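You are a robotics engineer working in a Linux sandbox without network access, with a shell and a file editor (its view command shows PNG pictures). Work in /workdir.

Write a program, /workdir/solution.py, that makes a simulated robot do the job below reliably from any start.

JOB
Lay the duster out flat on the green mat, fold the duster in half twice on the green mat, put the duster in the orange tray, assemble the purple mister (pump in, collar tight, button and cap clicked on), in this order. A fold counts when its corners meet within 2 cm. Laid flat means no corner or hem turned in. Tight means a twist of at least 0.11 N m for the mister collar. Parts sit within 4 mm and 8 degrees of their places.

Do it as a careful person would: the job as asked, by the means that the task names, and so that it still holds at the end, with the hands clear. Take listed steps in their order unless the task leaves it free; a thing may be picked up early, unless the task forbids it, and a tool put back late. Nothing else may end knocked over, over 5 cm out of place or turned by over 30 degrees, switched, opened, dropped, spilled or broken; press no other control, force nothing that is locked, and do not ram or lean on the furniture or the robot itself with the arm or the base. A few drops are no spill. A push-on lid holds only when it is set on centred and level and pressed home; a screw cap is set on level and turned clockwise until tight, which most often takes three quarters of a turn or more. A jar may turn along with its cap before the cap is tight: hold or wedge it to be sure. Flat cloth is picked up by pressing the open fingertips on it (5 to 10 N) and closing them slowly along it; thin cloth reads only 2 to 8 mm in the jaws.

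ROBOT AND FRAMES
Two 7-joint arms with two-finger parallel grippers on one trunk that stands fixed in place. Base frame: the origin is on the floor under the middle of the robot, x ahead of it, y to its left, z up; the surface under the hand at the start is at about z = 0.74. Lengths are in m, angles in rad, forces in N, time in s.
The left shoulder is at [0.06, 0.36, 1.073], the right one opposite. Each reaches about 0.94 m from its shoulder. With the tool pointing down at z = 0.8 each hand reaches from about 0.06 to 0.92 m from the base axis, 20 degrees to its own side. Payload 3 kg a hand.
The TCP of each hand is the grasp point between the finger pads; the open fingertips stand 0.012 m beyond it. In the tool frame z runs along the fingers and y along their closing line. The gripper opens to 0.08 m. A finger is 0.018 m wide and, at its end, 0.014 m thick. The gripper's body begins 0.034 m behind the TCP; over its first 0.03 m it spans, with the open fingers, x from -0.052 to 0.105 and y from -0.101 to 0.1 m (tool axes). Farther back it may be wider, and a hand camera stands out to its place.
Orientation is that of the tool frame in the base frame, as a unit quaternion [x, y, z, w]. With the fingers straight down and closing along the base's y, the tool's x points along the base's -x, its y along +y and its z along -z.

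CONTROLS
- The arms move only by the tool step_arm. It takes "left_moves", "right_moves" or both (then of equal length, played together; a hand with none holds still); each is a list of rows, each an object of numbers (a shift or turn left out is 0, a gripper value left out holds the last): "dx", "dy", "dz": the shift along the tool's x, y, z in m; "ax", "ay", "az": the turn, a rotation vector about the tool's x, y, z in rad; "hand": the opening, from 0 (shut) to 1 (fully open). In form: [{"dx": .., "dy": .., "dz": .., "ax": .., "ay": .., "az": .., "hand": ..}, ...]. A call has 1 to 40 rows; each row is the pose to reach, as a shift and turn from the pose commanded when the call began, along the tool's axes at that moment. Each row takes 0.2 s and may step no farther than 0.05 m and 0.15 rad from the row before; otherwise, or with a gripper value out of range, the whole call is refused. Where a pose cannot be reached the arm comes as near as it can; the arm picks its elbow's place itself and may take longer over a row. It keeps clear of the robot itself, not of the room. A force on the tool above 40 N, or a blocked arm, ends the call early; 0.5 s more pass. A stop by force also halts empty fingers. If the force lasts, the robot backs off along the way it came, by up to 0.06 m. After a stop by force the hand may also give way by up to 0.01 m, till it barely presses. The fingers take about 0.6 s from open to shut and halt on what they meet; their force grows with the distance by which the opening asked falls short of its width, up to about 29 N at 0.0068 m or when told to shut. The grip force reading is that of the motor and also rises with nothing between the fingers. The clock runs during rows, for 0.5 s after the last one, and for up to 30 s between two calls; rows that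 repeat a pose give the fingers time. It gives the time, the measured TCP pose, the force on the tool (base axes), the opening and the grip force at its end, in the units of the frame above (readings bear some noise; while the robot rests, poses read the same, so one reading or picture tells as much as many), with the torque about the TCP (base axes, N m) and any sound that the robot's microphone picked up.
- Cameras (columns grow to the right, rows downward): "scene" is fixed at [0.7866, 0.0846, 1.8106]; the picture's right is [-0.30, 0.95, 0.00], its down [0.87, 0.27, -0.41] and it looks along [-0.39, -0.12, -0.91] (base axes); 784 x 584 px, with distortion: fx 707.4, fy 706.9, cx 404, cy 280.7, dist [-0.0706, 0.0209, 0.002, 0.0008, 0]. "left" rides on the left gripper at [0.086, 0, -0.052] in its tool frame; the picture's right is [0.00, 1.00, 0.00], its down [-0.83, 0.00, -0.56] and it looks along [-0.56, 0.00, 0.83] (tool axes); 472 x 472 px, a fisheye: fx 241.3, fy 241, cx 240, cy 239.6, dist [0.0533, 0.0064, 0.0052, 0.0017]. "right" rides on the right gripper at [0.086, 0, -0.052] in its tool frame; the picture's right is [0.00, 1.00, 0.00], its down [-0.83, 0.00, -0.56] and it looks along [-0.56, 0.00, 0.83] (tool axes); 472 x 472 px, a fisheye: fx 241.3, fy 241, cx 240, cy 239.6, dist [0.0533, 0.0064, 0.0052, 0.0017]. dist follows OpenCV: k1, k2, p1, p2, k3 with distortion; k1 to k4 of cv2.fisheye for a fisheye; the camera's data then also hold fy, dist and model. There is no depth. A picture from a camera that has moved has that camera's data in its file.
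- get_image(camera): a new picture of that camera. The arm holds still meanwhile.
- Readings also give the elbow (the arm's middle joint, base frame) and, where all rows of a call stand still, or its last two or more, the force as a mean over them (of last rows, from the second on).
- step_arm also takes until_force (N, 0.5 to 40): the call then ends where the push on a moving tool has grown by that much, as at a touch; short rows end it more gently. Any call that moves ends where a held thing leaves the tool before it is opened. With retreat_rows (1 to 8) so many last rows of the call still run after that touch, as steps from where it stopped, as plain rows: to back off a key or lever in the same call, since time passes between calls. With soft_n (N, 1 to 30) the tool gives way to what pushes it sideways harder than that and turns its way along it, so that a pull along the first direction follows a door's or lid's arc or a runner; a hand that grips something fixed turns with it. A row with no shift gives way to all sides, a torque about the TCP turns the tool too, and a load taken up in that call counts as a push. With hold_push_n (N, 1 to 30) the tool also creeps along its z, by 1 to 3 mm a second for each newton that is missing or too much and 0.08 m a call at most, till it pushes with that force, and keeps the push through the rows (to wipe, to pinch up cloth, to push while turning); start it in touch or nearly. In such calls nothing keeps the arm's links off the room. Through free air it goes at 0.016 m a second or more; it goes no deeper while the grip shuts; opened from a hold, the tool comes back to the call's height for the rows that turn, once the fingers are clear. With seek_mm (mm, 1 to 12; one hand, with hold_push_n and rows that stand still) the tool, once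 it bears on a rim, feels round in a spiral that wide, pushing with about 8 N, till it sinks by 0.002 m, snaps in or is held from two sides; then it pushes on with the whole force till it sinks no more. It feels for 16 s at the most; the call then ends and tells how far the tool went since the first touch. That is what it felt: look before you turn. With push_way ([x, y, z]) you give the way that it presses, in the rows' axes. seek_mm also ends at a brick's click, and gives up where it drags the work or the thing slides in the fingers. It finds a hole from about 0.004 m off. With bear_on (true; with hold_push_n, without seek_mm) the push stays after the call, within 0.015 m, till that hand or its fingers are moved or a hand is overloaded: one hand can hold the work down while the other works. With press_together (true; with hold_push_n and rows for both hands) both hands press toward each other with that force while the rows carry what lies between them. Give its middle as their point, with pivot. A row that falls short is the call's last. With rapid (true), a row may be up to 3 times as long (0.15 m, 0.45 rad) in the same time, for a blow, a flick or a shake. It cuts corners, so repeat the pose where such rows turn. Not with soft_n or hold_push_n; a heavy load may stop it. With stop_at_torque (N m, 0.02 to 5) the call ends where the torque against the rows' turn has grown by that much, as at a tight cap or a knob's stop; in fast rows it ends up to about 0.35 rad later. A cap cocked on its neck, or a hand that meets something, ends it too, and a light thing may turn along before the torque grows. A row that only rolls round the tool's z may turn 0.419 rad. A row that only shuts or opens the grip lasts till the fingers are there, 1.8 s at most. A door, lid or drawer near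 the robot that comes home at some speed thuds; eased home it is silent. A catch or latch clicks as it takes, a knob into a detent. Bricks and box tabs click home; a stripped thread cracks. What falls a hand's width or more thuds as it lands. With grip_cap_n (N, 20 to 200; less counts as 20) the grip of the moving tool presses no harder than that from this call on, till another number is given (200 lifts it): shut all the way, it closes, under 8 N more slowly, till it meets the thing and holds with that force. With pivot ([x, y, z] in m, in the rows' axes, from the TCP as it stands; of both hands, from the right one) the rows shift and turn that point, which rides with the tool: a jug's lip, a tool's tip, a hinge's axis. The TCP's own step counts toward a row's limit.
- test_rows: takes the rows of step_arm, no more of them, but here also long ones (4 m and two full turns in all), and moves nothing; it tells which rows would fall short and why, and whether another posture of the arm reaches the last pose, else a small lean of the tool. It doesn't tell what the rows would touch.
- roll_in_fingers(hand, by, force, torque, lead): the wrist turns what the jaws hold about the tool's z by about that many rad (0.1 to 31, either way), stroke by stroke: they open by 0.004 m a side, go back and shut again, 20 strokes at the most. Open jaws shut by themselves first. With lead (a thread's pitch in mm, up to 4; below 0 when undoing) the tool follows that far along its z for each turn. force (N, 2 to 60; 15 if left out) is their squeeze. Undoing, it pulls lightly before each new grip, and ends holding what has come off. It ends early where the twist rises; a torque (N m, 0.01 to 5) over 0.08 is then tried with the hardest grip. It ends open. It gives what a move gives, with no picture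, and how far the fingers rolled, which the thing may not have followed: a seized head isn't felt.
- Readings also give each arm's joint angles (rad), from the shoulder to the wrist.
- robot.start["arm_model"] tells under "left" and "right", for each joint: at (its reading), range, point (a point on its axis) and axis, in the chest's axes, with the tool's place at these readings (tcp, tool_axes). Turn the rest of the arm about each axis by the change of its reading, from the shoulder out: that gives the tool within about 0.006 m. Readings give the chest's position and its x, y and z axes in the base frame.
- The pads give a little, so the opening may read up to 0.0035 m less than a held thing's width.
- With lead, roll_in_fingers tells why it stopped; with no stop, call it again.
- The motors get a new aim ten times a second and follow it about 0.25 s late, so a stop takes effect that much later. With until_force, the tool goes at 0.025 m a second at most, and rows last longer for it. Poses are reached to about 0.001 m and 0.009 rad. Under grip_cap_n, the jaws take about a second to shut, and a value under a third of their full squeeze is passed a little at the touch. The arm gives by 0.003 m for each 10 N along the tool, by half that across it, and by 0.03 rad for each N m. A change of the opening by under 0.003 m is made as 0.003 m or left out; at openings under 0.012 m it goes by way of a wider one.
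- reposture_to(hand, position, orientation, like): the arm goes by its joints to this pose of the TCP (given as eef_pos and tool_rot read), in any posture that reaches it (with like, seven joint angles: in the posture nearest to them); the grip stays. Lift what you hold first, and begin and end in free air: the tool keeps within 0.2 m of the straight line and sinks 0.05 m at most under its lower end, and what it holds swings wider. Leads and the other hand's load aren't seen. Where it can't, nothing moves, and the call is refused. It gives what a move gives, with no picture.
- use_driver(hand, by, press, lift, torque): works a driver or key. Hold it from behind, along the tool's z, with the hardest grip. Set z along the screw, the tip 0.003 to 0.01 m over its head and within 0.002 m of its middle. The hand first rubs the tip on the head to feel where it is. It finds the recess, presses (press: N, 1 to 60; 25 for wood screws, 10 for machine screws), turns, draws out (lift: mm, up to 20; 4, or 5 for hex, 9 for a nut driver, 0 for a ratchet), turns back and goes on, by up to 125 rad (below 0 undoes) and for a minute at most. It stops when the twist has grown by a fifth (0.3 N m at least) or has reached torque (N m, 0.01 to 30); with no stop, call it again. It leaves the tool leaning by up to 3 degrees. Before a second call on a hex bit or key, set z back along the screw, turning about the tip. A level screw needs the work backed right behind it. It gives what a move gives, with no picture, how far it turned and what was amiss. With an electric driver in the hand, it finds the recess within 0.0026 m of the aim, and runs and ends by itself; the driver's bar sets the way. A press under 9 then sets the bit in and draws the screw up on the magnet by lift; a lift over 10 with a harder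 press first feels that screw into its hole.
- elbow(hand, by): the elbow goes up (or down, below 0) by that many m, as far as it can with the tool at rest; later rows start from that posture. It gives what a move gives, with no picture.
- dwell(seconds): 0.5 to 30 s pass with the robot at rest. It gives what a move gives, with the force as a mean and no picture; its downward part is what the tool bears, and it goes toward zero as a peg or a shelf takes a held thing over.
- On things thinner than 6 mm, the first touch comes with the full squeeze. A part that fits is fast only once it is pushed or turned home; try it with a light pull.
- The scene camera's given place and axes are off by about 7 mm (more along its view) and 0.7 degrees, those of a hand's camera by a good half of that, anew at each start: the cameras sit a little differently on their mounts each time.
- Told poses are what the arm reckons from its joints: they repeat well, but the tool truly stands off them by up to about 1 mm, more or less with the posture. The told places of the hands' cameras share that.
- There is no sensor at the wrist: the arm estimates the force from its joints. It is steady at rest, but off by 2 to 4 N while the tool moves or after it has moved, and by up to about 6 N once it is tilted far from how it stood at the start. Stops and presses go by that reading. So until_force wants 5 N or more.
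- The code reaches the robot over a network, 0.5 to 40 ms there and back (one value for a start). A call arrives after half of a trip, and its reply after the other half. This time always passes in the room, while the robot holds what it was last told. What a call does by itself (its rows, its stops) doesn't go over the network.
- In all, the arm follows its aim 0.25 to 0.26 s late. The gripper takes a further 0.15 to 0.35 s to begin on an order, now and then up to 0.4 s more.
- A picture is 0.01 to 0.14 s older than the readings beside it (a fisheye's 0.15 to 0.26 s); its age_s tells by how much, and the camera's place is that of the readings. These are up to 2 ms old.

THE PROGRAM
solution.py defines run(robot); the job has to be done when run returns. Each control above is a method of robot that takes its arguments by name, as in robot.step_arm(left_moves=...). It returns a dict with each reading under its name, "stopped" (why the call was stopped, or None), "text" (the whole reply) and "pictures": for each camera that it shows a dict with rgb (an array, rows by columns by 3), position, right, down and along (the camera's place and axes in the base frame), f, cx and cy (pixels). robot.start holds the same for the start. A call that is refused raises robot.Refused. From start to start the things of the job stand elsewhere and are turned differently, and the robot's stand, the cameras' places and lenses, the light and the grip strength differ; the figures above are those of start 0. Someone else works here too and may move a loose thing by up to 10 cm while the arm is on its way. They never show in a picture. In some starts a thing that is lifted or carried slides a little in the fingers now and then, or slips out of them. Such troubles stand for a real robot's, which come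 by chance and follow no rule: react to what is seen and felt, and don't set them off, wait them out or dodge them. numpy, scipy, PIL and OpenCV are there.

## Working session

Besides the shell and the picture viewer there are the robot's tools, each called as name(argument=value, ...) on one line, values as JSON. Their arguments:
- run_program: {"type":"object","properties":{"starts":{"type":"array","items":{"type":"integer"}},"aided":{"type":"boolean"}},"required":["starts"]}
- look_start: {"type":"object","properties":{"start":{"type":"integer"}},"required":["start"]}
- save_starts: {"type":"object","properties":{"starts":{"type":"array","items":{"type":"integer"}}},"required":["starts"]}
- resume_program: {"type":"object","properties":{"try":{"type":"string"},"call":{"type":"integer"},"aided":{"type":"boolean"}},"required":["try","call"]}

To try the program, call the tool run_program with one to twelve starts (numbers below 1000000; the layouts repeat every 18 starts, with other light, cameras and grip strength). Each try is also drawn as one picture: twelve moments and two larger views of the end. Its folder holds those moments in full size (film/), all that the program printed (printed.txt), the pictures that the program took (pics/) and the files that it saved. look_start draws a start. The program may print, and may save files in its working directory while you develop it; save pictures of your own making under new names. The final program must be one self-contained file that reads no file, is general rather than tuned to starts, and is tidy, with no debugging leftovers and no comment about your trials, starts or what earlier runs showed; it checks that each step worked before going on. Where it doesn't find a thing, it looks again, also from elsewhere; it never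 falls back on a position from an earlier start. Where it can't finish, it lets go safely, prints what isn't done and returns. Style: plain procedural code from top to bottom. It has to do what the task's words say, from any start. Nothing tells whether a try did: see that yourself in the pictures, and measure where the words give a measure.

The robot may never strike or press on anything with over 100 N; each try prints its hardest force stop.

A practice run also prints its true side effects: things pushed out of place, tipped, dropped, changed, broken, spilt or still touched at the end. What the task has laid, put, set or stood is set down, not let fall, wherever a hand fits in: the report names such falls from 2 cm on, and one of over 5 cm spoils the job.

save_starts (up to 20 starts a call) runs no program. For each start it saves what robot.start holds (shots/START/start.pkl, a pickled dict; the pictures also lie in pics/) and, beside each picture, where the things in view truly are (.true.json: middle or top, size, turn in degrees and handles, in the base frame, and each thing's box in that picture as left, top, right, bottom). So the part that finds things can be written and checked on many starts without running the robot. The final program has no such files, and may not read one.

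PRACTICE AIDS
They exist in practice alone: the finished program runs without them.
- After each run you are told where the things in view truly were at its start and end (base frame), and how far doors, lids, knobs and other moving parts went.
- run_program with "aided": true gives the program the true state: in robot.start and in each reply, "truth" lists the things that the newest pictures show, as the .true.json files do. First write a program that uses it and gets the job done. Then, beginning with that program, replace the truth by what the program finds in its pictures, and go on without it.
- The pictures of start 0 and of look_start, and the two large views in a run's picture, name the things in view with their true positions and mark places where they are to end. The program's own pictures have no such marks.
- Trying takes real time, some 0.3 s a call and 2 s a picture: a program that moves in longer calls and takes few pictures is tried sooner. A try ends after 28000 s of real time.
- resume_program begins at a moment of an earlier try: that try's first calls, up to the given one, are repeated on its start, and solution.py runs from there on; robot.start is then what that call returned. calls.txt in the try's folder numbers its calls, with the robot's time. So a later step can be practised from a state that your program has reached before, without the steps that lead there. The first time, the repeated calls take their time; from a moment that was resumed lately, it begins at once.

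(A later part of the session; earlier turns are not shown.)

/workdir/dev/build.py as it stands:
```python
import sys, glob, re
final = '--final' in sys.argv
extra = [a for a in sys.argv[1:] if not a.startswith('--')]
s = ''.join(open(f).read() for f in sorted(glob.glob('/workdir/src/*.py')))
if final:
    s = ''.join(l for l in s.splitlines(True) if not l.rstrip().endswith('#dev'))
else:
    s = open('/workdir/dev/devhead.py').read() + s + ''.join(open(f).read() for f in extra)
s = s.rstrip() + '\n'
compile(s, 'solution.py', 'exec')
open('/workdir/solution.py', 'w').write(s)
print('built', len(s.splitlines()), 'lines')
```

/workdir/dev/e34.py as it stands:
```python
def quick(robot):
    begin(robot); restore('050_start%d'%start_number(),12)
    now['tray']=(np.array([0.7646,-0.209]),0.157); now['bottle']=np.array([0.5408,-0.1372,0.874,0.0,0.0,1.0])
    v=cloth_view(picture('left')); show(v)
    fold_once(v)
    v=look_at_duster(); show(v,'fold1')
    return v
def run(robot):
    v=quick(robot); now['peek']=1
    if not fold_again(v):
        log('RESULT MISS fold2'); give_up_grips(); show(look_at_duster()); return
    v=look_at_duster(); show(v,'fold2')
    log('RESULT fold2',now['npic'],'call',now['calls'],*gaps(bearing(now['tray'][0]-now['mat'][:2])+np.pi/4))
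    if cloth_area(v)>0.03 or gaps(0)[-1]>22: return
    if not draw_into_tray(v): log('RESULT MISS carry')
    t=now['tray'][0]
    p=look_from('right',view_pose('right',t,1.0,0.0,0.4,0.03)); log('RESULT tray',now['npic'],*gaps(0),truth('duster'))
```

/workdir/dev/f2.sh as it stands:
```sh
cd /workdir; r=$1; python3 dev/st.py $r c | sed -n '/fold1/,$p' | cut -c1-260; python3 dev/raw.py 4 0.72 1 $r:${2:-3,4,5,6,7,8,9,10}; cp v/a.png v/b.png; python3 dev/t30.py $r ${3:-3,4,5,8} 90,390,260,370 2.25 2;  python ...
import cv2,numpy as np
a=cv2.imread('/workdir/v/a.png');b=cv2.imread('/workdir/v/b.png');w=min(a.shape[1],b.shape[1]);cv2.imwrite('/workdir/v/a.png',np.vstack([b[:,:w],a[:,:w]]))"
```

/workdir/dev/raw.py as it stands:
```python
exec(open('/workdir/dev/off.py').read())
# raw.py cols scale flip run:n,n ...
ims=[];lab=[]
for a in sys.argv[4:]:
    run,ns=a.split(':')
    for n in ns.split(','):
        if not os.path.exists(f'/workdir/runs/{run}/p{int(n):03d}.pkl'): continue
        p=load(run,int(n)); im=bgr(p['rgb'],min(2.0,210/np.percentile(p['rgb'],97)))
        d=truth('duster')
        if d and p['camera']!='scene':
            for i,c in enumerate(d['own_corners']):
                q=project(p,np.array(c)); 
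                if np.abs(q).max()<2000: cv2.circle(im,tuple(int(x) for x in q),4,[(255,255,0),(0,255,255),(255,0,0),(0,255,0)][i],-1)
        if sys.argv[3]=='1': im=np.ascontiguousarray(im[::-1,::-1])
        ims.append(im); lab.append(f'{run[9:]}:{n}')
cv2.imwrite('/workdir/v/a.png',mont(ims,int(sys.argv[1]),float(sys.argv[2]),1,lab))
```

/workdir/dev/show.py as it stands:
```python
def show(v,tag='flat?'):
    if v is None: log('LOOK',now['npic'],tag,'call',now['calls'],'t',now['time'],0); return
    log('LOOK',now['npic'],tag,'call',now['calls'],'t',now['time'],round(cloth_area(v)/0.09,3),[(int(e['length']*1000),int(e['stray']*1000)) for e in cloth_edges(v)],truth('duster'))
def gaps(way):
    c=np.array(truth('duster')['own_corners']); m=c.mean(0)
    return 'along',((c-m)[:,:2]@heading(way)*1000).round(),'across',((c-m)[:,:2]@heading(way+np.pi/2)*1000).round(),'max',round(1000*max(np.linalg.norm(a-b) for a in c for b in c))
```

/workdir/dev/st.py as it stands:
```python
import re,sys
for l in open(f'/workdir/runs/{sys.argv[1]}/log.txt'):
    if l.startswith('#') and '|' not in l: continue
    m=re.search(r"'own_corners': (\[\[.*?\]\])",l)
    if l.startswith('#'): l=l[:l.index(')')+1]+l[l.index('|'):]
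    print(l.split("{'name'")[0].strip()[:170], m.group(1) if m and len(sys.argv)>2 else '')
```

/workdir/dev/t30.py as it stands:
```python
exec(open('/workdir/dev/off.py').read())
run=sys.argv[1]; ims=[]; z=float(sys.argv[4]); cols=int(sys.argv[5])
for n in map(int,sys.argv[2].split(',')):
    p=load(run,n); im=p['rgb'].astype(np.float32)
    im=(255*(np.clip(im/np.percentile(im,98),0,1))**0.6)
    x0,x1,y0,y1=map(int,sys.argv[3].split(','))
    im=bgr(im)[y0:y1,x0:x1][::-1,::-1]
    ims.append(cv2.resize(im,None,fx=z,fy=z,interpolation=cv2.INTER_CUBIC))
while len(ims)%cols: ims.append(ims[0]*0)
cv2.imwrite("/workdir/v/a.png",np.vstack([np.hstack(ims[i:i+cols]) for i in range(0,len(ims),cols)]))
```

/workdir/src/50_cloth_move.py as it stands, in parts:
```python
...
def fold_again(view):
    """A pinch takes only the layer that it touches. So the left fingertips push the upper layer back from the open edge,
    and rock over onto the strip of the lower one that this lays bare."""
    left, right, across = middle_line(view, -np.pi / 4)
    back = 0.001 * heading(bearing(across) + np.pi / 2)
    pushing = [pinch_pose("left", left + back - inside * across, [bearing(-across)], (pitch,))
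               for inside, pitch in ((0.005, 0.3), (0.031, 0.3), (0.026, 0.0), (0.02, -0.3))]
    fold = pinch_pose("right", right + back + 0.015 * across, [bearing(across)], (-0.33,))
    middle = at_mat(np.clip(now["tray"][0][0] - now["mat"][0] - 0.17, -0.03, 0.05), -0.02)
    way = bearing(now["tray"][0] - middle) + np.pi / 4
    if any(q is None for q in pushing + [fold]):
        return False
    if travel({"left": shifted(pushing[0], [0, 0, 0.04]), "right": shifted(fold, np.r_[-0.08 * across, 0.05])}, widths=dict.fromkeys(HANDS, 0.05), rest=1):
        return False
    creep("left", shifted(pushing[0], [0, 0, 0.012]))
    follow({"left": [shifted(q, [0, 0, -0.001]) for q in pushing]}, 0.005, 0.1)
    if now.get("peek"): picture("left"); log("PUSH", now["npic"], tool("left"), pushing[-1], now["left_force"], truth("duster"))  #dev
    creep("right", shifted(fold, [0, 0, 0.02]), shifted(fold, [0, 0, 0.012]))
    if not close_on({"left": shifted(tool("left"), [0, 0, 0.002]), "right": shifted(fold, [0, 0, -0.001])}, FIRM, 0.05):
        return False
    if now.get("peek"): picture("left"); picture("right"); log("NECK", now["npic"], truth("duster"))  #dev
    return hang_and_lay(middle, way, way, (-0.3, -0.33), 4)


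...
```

resume_program(try="050_start9", call=153, aided=true)

```text
start 9: the program ran to its end; ended at 310 s after 52 calls; force stops 0; side effects: none; picture: runs/064_start9/film.png
truly, at the start (base frame, m): duster middle [0.632, 0.084, 0.76], its own corners [[0.596, 0.028, 0.744], [0.551, 0.072, 0.774], [0.686, 0.109, 0.744], [0.741, 0.04, 0.744]], 24% lying open; green mat top [0.625, 0.118, 0.743], turned 90.0 degrees; duster tray top [0.766, -0.209, 0.744], turned -81.0 degrees; mister pump middle [0.559, -0.285, 0.817], turned -90.0 degrees; mister collar middle [0.422, -0.099, 0.752], turned 136.0 degrees; spray button middle [0.459, -0.221, 0.756], turned 178.0 degrees; mister cap middle [0.508, -0.305, 0.762], turned -110.0 degrees; salt pot middle [0.555, -0.375, 0.767], turned 90.0 degrees; turmeric pot middle [0.475, -0.375, 0.767], turned 90.0 degrees; coriander pot middle [0.635, -0.375, 0.767], turned 90.0 degrees; pepper pot middle [0.555, -0.457, 0.767], turned 90.0 degrees; cardamom pot middle [0.475, -0.457, 0.767], turned 90.0 degrees; mister bottle middle [0.54, -0.138, 0.81], turned -90.0 degrees; chilli pot middle [0.635, -0.457, 0.767], turned 90.0 degrees; mister board middle [0.525, -0.2, 0.786], turned -90.0 degrees; cumin pot middle [0.715, -0.375, 0.767], turned 90.0 degrees
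truly, at the end (base frame, m): duster middle [0.59, 0.098, 0.749], its own corners [[0.552, 0.175, 0.744], [0.548, 0.185, 0.744], [0.52, 0.187, 0.744], [0.525, 0.169, 0.754]], 28% lying open; green mat top [0.625, 0.118, 0.743], turned 90.0 degrees; duster tray top [0.766, -0.209, 0.744], turned -81.0 degrees; mister pump middle [0.559, -0.285, 0.817], turned -90.0 degrees; mister collar middle [0.422, -0.099, 0.752], turned 136.0 degrees; spray button middle [0.459, -0.221, 0.756], turned 178.0 degrees; mister cap middle [0.508, -0.305, 0.762], turned -110.0 degrees; turmeric pot middle [0.475, -0.375, 0.767], turned 90.0 degrees; mister bottle middle [0.54, -0.138, 0.81], turned -90.0 degrees; salt pot middle [0.555, -0.375, 0.767], turned 90.0 degrees; cardamom pot middle [0.475, -0.457, 0.767], turned 90.0 degrees; mister board middle [0.525, -0.2, 0.786], turned -90.0 degrees; pepper pot middle [0.555, -0.457, 0.767], turned 90.0 degrees; blue tape gun middle [0.618, 0.384, 0.769], turned 0.0 degrees; coriander pot middle [0.635, -0.375, 0.767], turned 90.0 degrees; chilli pot middle [0.635, -0.457, 0.767], turned 90.0 degrees
truly, parts that move: brown carton right wall turns from 90 (shut) to 0 (open) degrees: 2 at the start, 2 to 2 on the way, 2 at the end; brown carton right top flap turns from 90 (shut) to 0 (open) degrees: -0 at the start, -0 to -0 on the way, -0 at the end; brown carton right bottom flap turns from 90 (shut) to 0 (open) degrees: -0 at the start, -0 to -0 on the way, -0 at the end; brown carton back wall turns from 90 (shut) to 0 (open) degrees: 178 at the start, 178 to 178 on the way, 178 at the end; brown carton back bottom flap turns from 90 (shut) to 0 (open) degrees: 0 at the start, 0 to 0 on the way, 0 at the end; brown carton back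 top flap turns from 90 (shut) to 0 (open) degrees: 0 at the start, 0 to 0 on the way, 0 at the end
```

```bash
cd /workdir; dev/f2.sh 064_start9
```

```text
LOOK 2 fold1 call 22 t 268.2 0.521 [(153, 2), (307, 3), (151, 4), (305, 3)] [[0.761, 0.067, 0.75], [0.758, 0.066, 0.748], [0.545, 0.274, 0.744], [0.552, 0.275, 0.748]]
PUSH 3 [ 0.6451      0.1613      0.7584     -2.35916825 -0.21328612  0.21171853] [ 0.64470663  0.16154656  0.7584     -2.35717143 -0.21192469  0.21233917] [-2.2, -0.1, 6. [[0.757, 0.071, 0.748], [0.758, 0.066, 0.748], [0.545, 0.274, 0.744], [0.556, 0.271, 0.74
PINCH -0.002 [('left', 0.7589, 0.0038, 4.4), ('right', 0.7594, 0.0082, 7.7)] 
NECK 5 [[0.742, 0.086, 0.749], [0.742, 0.083, 0.749], [0.55, 0.268, 0.744], [0.553, 0.262, 0.749]]
SLACK 0.0038 0.0077 along [ 41.  15. -27. -29.] across [  8.   9.  -5. -11.] max 82 [[0.683, 0.138, 0.794], [0.665, 0.157, 0.778], [0.625, 0.177, 0.751], [0.62, 0.174, 0.768]]
TAUT 0.1153 0.1351 [-2.0, -0.9, 0.8] [1.9, 1.6, -1.1] 0.0038 0.0077 
HANGS 7 along [  7.   9.  -4. -12.] across [ -2.  13.   4. -14.] max 36 [[0.647, 0.163, 0.775], [0.659, 0.172, 0.775], [0.643, 0.175, 0.749], [0.625, 0.168, 0.764]]
READY None 0.0035 0.003 [[0.522, 0.183, 0.754], [0.53, 0.194, 0.755], [0.483, 0.197, 0.744], [0.474, 0.186, 0.746]]
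LAID None 0.0035 0.0029 [-0.3, 0.8, 2.2] [-2.7, -1.4, 2.6] [[0.553, 0.175, 0.744], [0.548, 0.185, 0.744], [0.52, 0.187, 0.744], [0.526, 0.168, 0.753]]
LOOK 10 fold2 call 52 t 309.6 0.292 [(157, 2), (162, 6), (169, 3), (152, 4)] [[0.552, 0.175, 0.744], [0.548, 0.185, 0.744], [0.52, 0.187, 0.744], [0.525, 0.169, 0.754]]
RESULT fold2 10 call 52 along [ 16.   9. -18.  -7.] across [  2.  10.   1. -13.] max 34 
```

View /workdir/v/a.png

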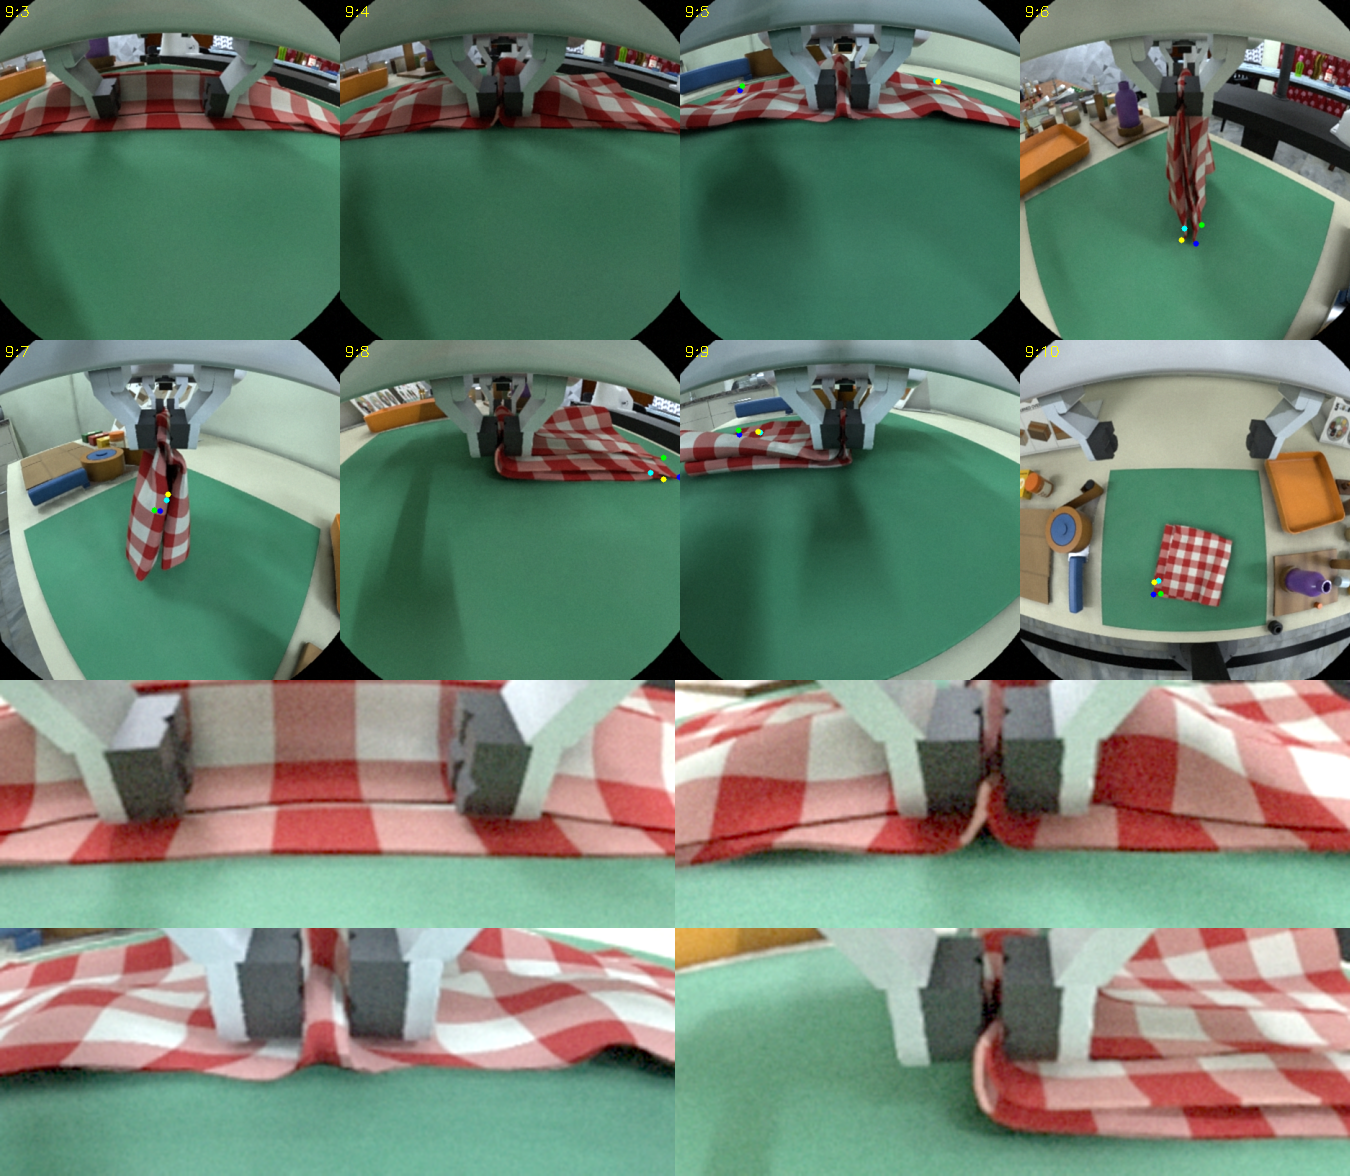

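```bash
cd /workdir; sed -i 's/((0.005, 0.3), (0.031, 0.3), (0.026, 0.0), (0.02, -0.3))/((0.005, 0.3), (0.027, 0.3), (0.022, 0.0), (0.016, -0.3))/; s/close_on({"left": shifted(tool("left"), \[0, 0, 0.002\])/close_on({"left": shifted(tool("left"), [0, 0, -0.001])/' src/50_cloth_move.py; cat dev/show.py dev/mh.py dev/e34.py > dev/x.py; python3 dev/build.py dev/x.py
```

```text
built 1862 lines
```

resume_program(try="050_start9", call=153, aided=true)

```text
start 9: the program ran to its end; ended at 306 s after 52 calls; force stops 0; side effects: none; picture: runs/065_start9/film.png
truly, at the start (base frame, m): duster middle [0.632, 0.084, 0.76], its own corners [[0.596, 0.028, 0.744], [0.551, 0.072, 0.774], [0.686, 0.109, 0.744], [0.741, 0.04, 0.744]], 24% lying open; green mat top [0.625, 0.118, 0.743], turned 90.0 degrees; duster tray top [0.766, -0.209, 0.744], turned -81.0 degrees; mister pump middle [0.559, -0.285, 0.817], turned -90.0 degrees; mister collar middle [0.422, -0.099, 0.752], turned 136.0 degrees; spray button middle [0.459, -0.221, 0.756], turned 178.0 degrees; mister cap middle [0.508, -0.305, 0.762], turned -110.0 degrees; salt pot middle [0.555, -0.375, 0.767], turned 90.0 degrees; turmeric pot middle [0.475, -0.375, 0.767], turned 90.0 degrees; coriander pot middle [0.635, -0.375, 0.767], turned 90.0 degrees; pepper pot middle [0.555, -0.457, 0.767], turned 90.0 degrees; cardamom pot middle [0.475, -0.457, 0.767], turned 90.0 degrees; mister bottle middle [0.54, -0.138, 0.81], turned -90.0 degrees; chilli pot middle [0.635, -0.457, 0.767], turned 90.0 degrees; mister board middle [0.525, -0.2, 0.786], turned -90.0 degrees; cumin pot middle [0.715, -0.375, 0.767], turned 90.0 degrees
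truly, at the end (base frame, m): duster middle [0.568, 0.05, 0.754], its own corners [[0.526, 0.153, 0.745], [0.472, -0.053, 0.754], [0.49, 0.092, 0.755], [0.525, 0.156, 0.748]], 32% lying open; green mat top [0.625, 0.118, 0.743], turned 90.0 degrees; duster tray top [0.766, -0.209, 0.744], turned -81.0 degrees; mister pump middle [0.559, -0.285, 0.817], turned -90.0 degrees; mister collar middle [0.422, -0.099, 0.752], turned 136.0 degrees; spray button middle [0.459, -0.221, 0.756], turned 178.0 degrees; mister cap middle [0.508, -0.305, 0.762], turned -110.0 degrees; turmeric pot middle [0.475, -0.375, 0.767], turned 90.0 degrees; mister bottle middle [0.54, -0.138, 0.81], turned -90.0 degrees; salt pot middle [0.555, -0.375, 0.767], turned 90.0 degrees; cardamom pot middle [0.475, -0.457, 0.767], turned 90.0 degrees; mister board middle [0.525, -0.2, 0.786], turned -90.0 degrees; pepper pot middle [0.555, -0.457, 0.767], turned 90.0 degrees; coriander pot middle [0.635, -0.375, 0.767], turned 90.0 degrees; blue tape gun middle [0.618, 0.384, 0.769], turned 0.0 degrees; chilli pot middle [0.635, -0.457, 0.767], turned 90.0 degrees
truly, parts that move: brown carton right wall turns from 90 (shut) to 0 (open) degrees: 2 at the start, 2 to 2 on the way, 2 at the end; brown carton right top flap turns from 90 (shut) to 0 (open) degrees: -0 at the start, -0 to -0 on the way, -0 at the end; brown carton right bottom flap turns from 90 (shut) to 0 (open) degrees: -0 at the start, -0 to -0 on the way, -0 at the end; brown carton back wall turns from 90 (shut) to 0 (open) degrees: 178 at the start, 178 to 178 on the way, 178 at the end; brown carton back bottom flap turns from 90 (shut) to 0 (open) degrees: 0 at the start, 0 to 0 on the way, 0 at the end; brown carton back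 top flap turns from 90 (shut) to 0 (open) degrees: 0 at the start, 0 to 0 on the way, 0 at the end
```

```bash
cd /workdir; dev/f2.sh 065_start9
```

```text
LOOK 2 fold1 call 22 t 264.4 0.519 [(154, 2), (304, 2), (151, 2), (306, 3)] [[0.76, 0.068, 0.749], [0.758, 0.065, 0.748], [0.549, 0.276, 0.744], [0.551, 0.275, 0.749]]
PUSH 3 [ 0.6458      0.162       0.7587     -2.37006159 -0.20658184  0.2151769 ] [ 0.64591646  0.16402037  0.7584     -2.36808218 -0.20959534  0.21463875] [-1.3, -1.3, 4. [[0.756, 0.071, 0.747], [0.758, 0.065, 0.748], [0.549, 0.276, 0.744], [0.554, 0.272, 0.74
PINCH -0.002 [('left', 0.7587, 0.0086, 10.0), ('right', 0.7597, 0.0061, 5.2)] 
NECK 5 [[0.739, 0.079, 0.75], [0.739, 0.077, 0.749], [0.572, 0.263, 0.744], [0.572, 0.257, 0.751]]
SLACK 0.0018 0.0022 along [ 17.  31. -33. -15.] across [ 21. -42.  -2.  23.] max 79 [[0.639, 0.129, 0.759], [0.602, 0.076, 0.748], [0.589, 0.15, 0.744], [0.619, 0.153, 0.757]]
TAUT 0.116 0.1386 [-3.0, -1.2, 0.8] [1.6, 1.6, -1.9] 0.0018 0.0022 
HANGS 7 along [  8.  25. -30.  -4.] across [ 20. -41.  -3.  23.] max 71 [[0.63, 0.133, 0.757], [0.596, 0.079, 0.748], [0.587, 0.146, 0.744], [0.624, 0.144, 0.758]]
READY None 0.0018 0.0022 [[0.497, 0.163, 0.744], [0.481, 0.027, 0.75], [0.476, 0.098, 0.744], [0.485, 0.165, 0.744]]
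LAID None 0.0018 0.0022 [0.1, 0.6, 2.1] [-0.6, 0.6, 0.9] [[0.526, 0.153, 0.747], [0.472, -0.051, 0.756], [0.49, 0.089, 0.762], [0.525, 0.155, 0.749]]
LOOK 10 fold2 call 52 t 306.0 0.34 [(284, 73), (150, 1), (99, 14), (131, 15)] [[0.526, 0.153, 0.745], [0.472, -0.053, 0.754], [0.49, 0.092, 0.755], [0.525, 0.156, 0.748]]
RESULT fold2 10 call 52 along [ -3.  23. -14.  -5.] across [  70. -142.   -0.   72.] max 216 
```

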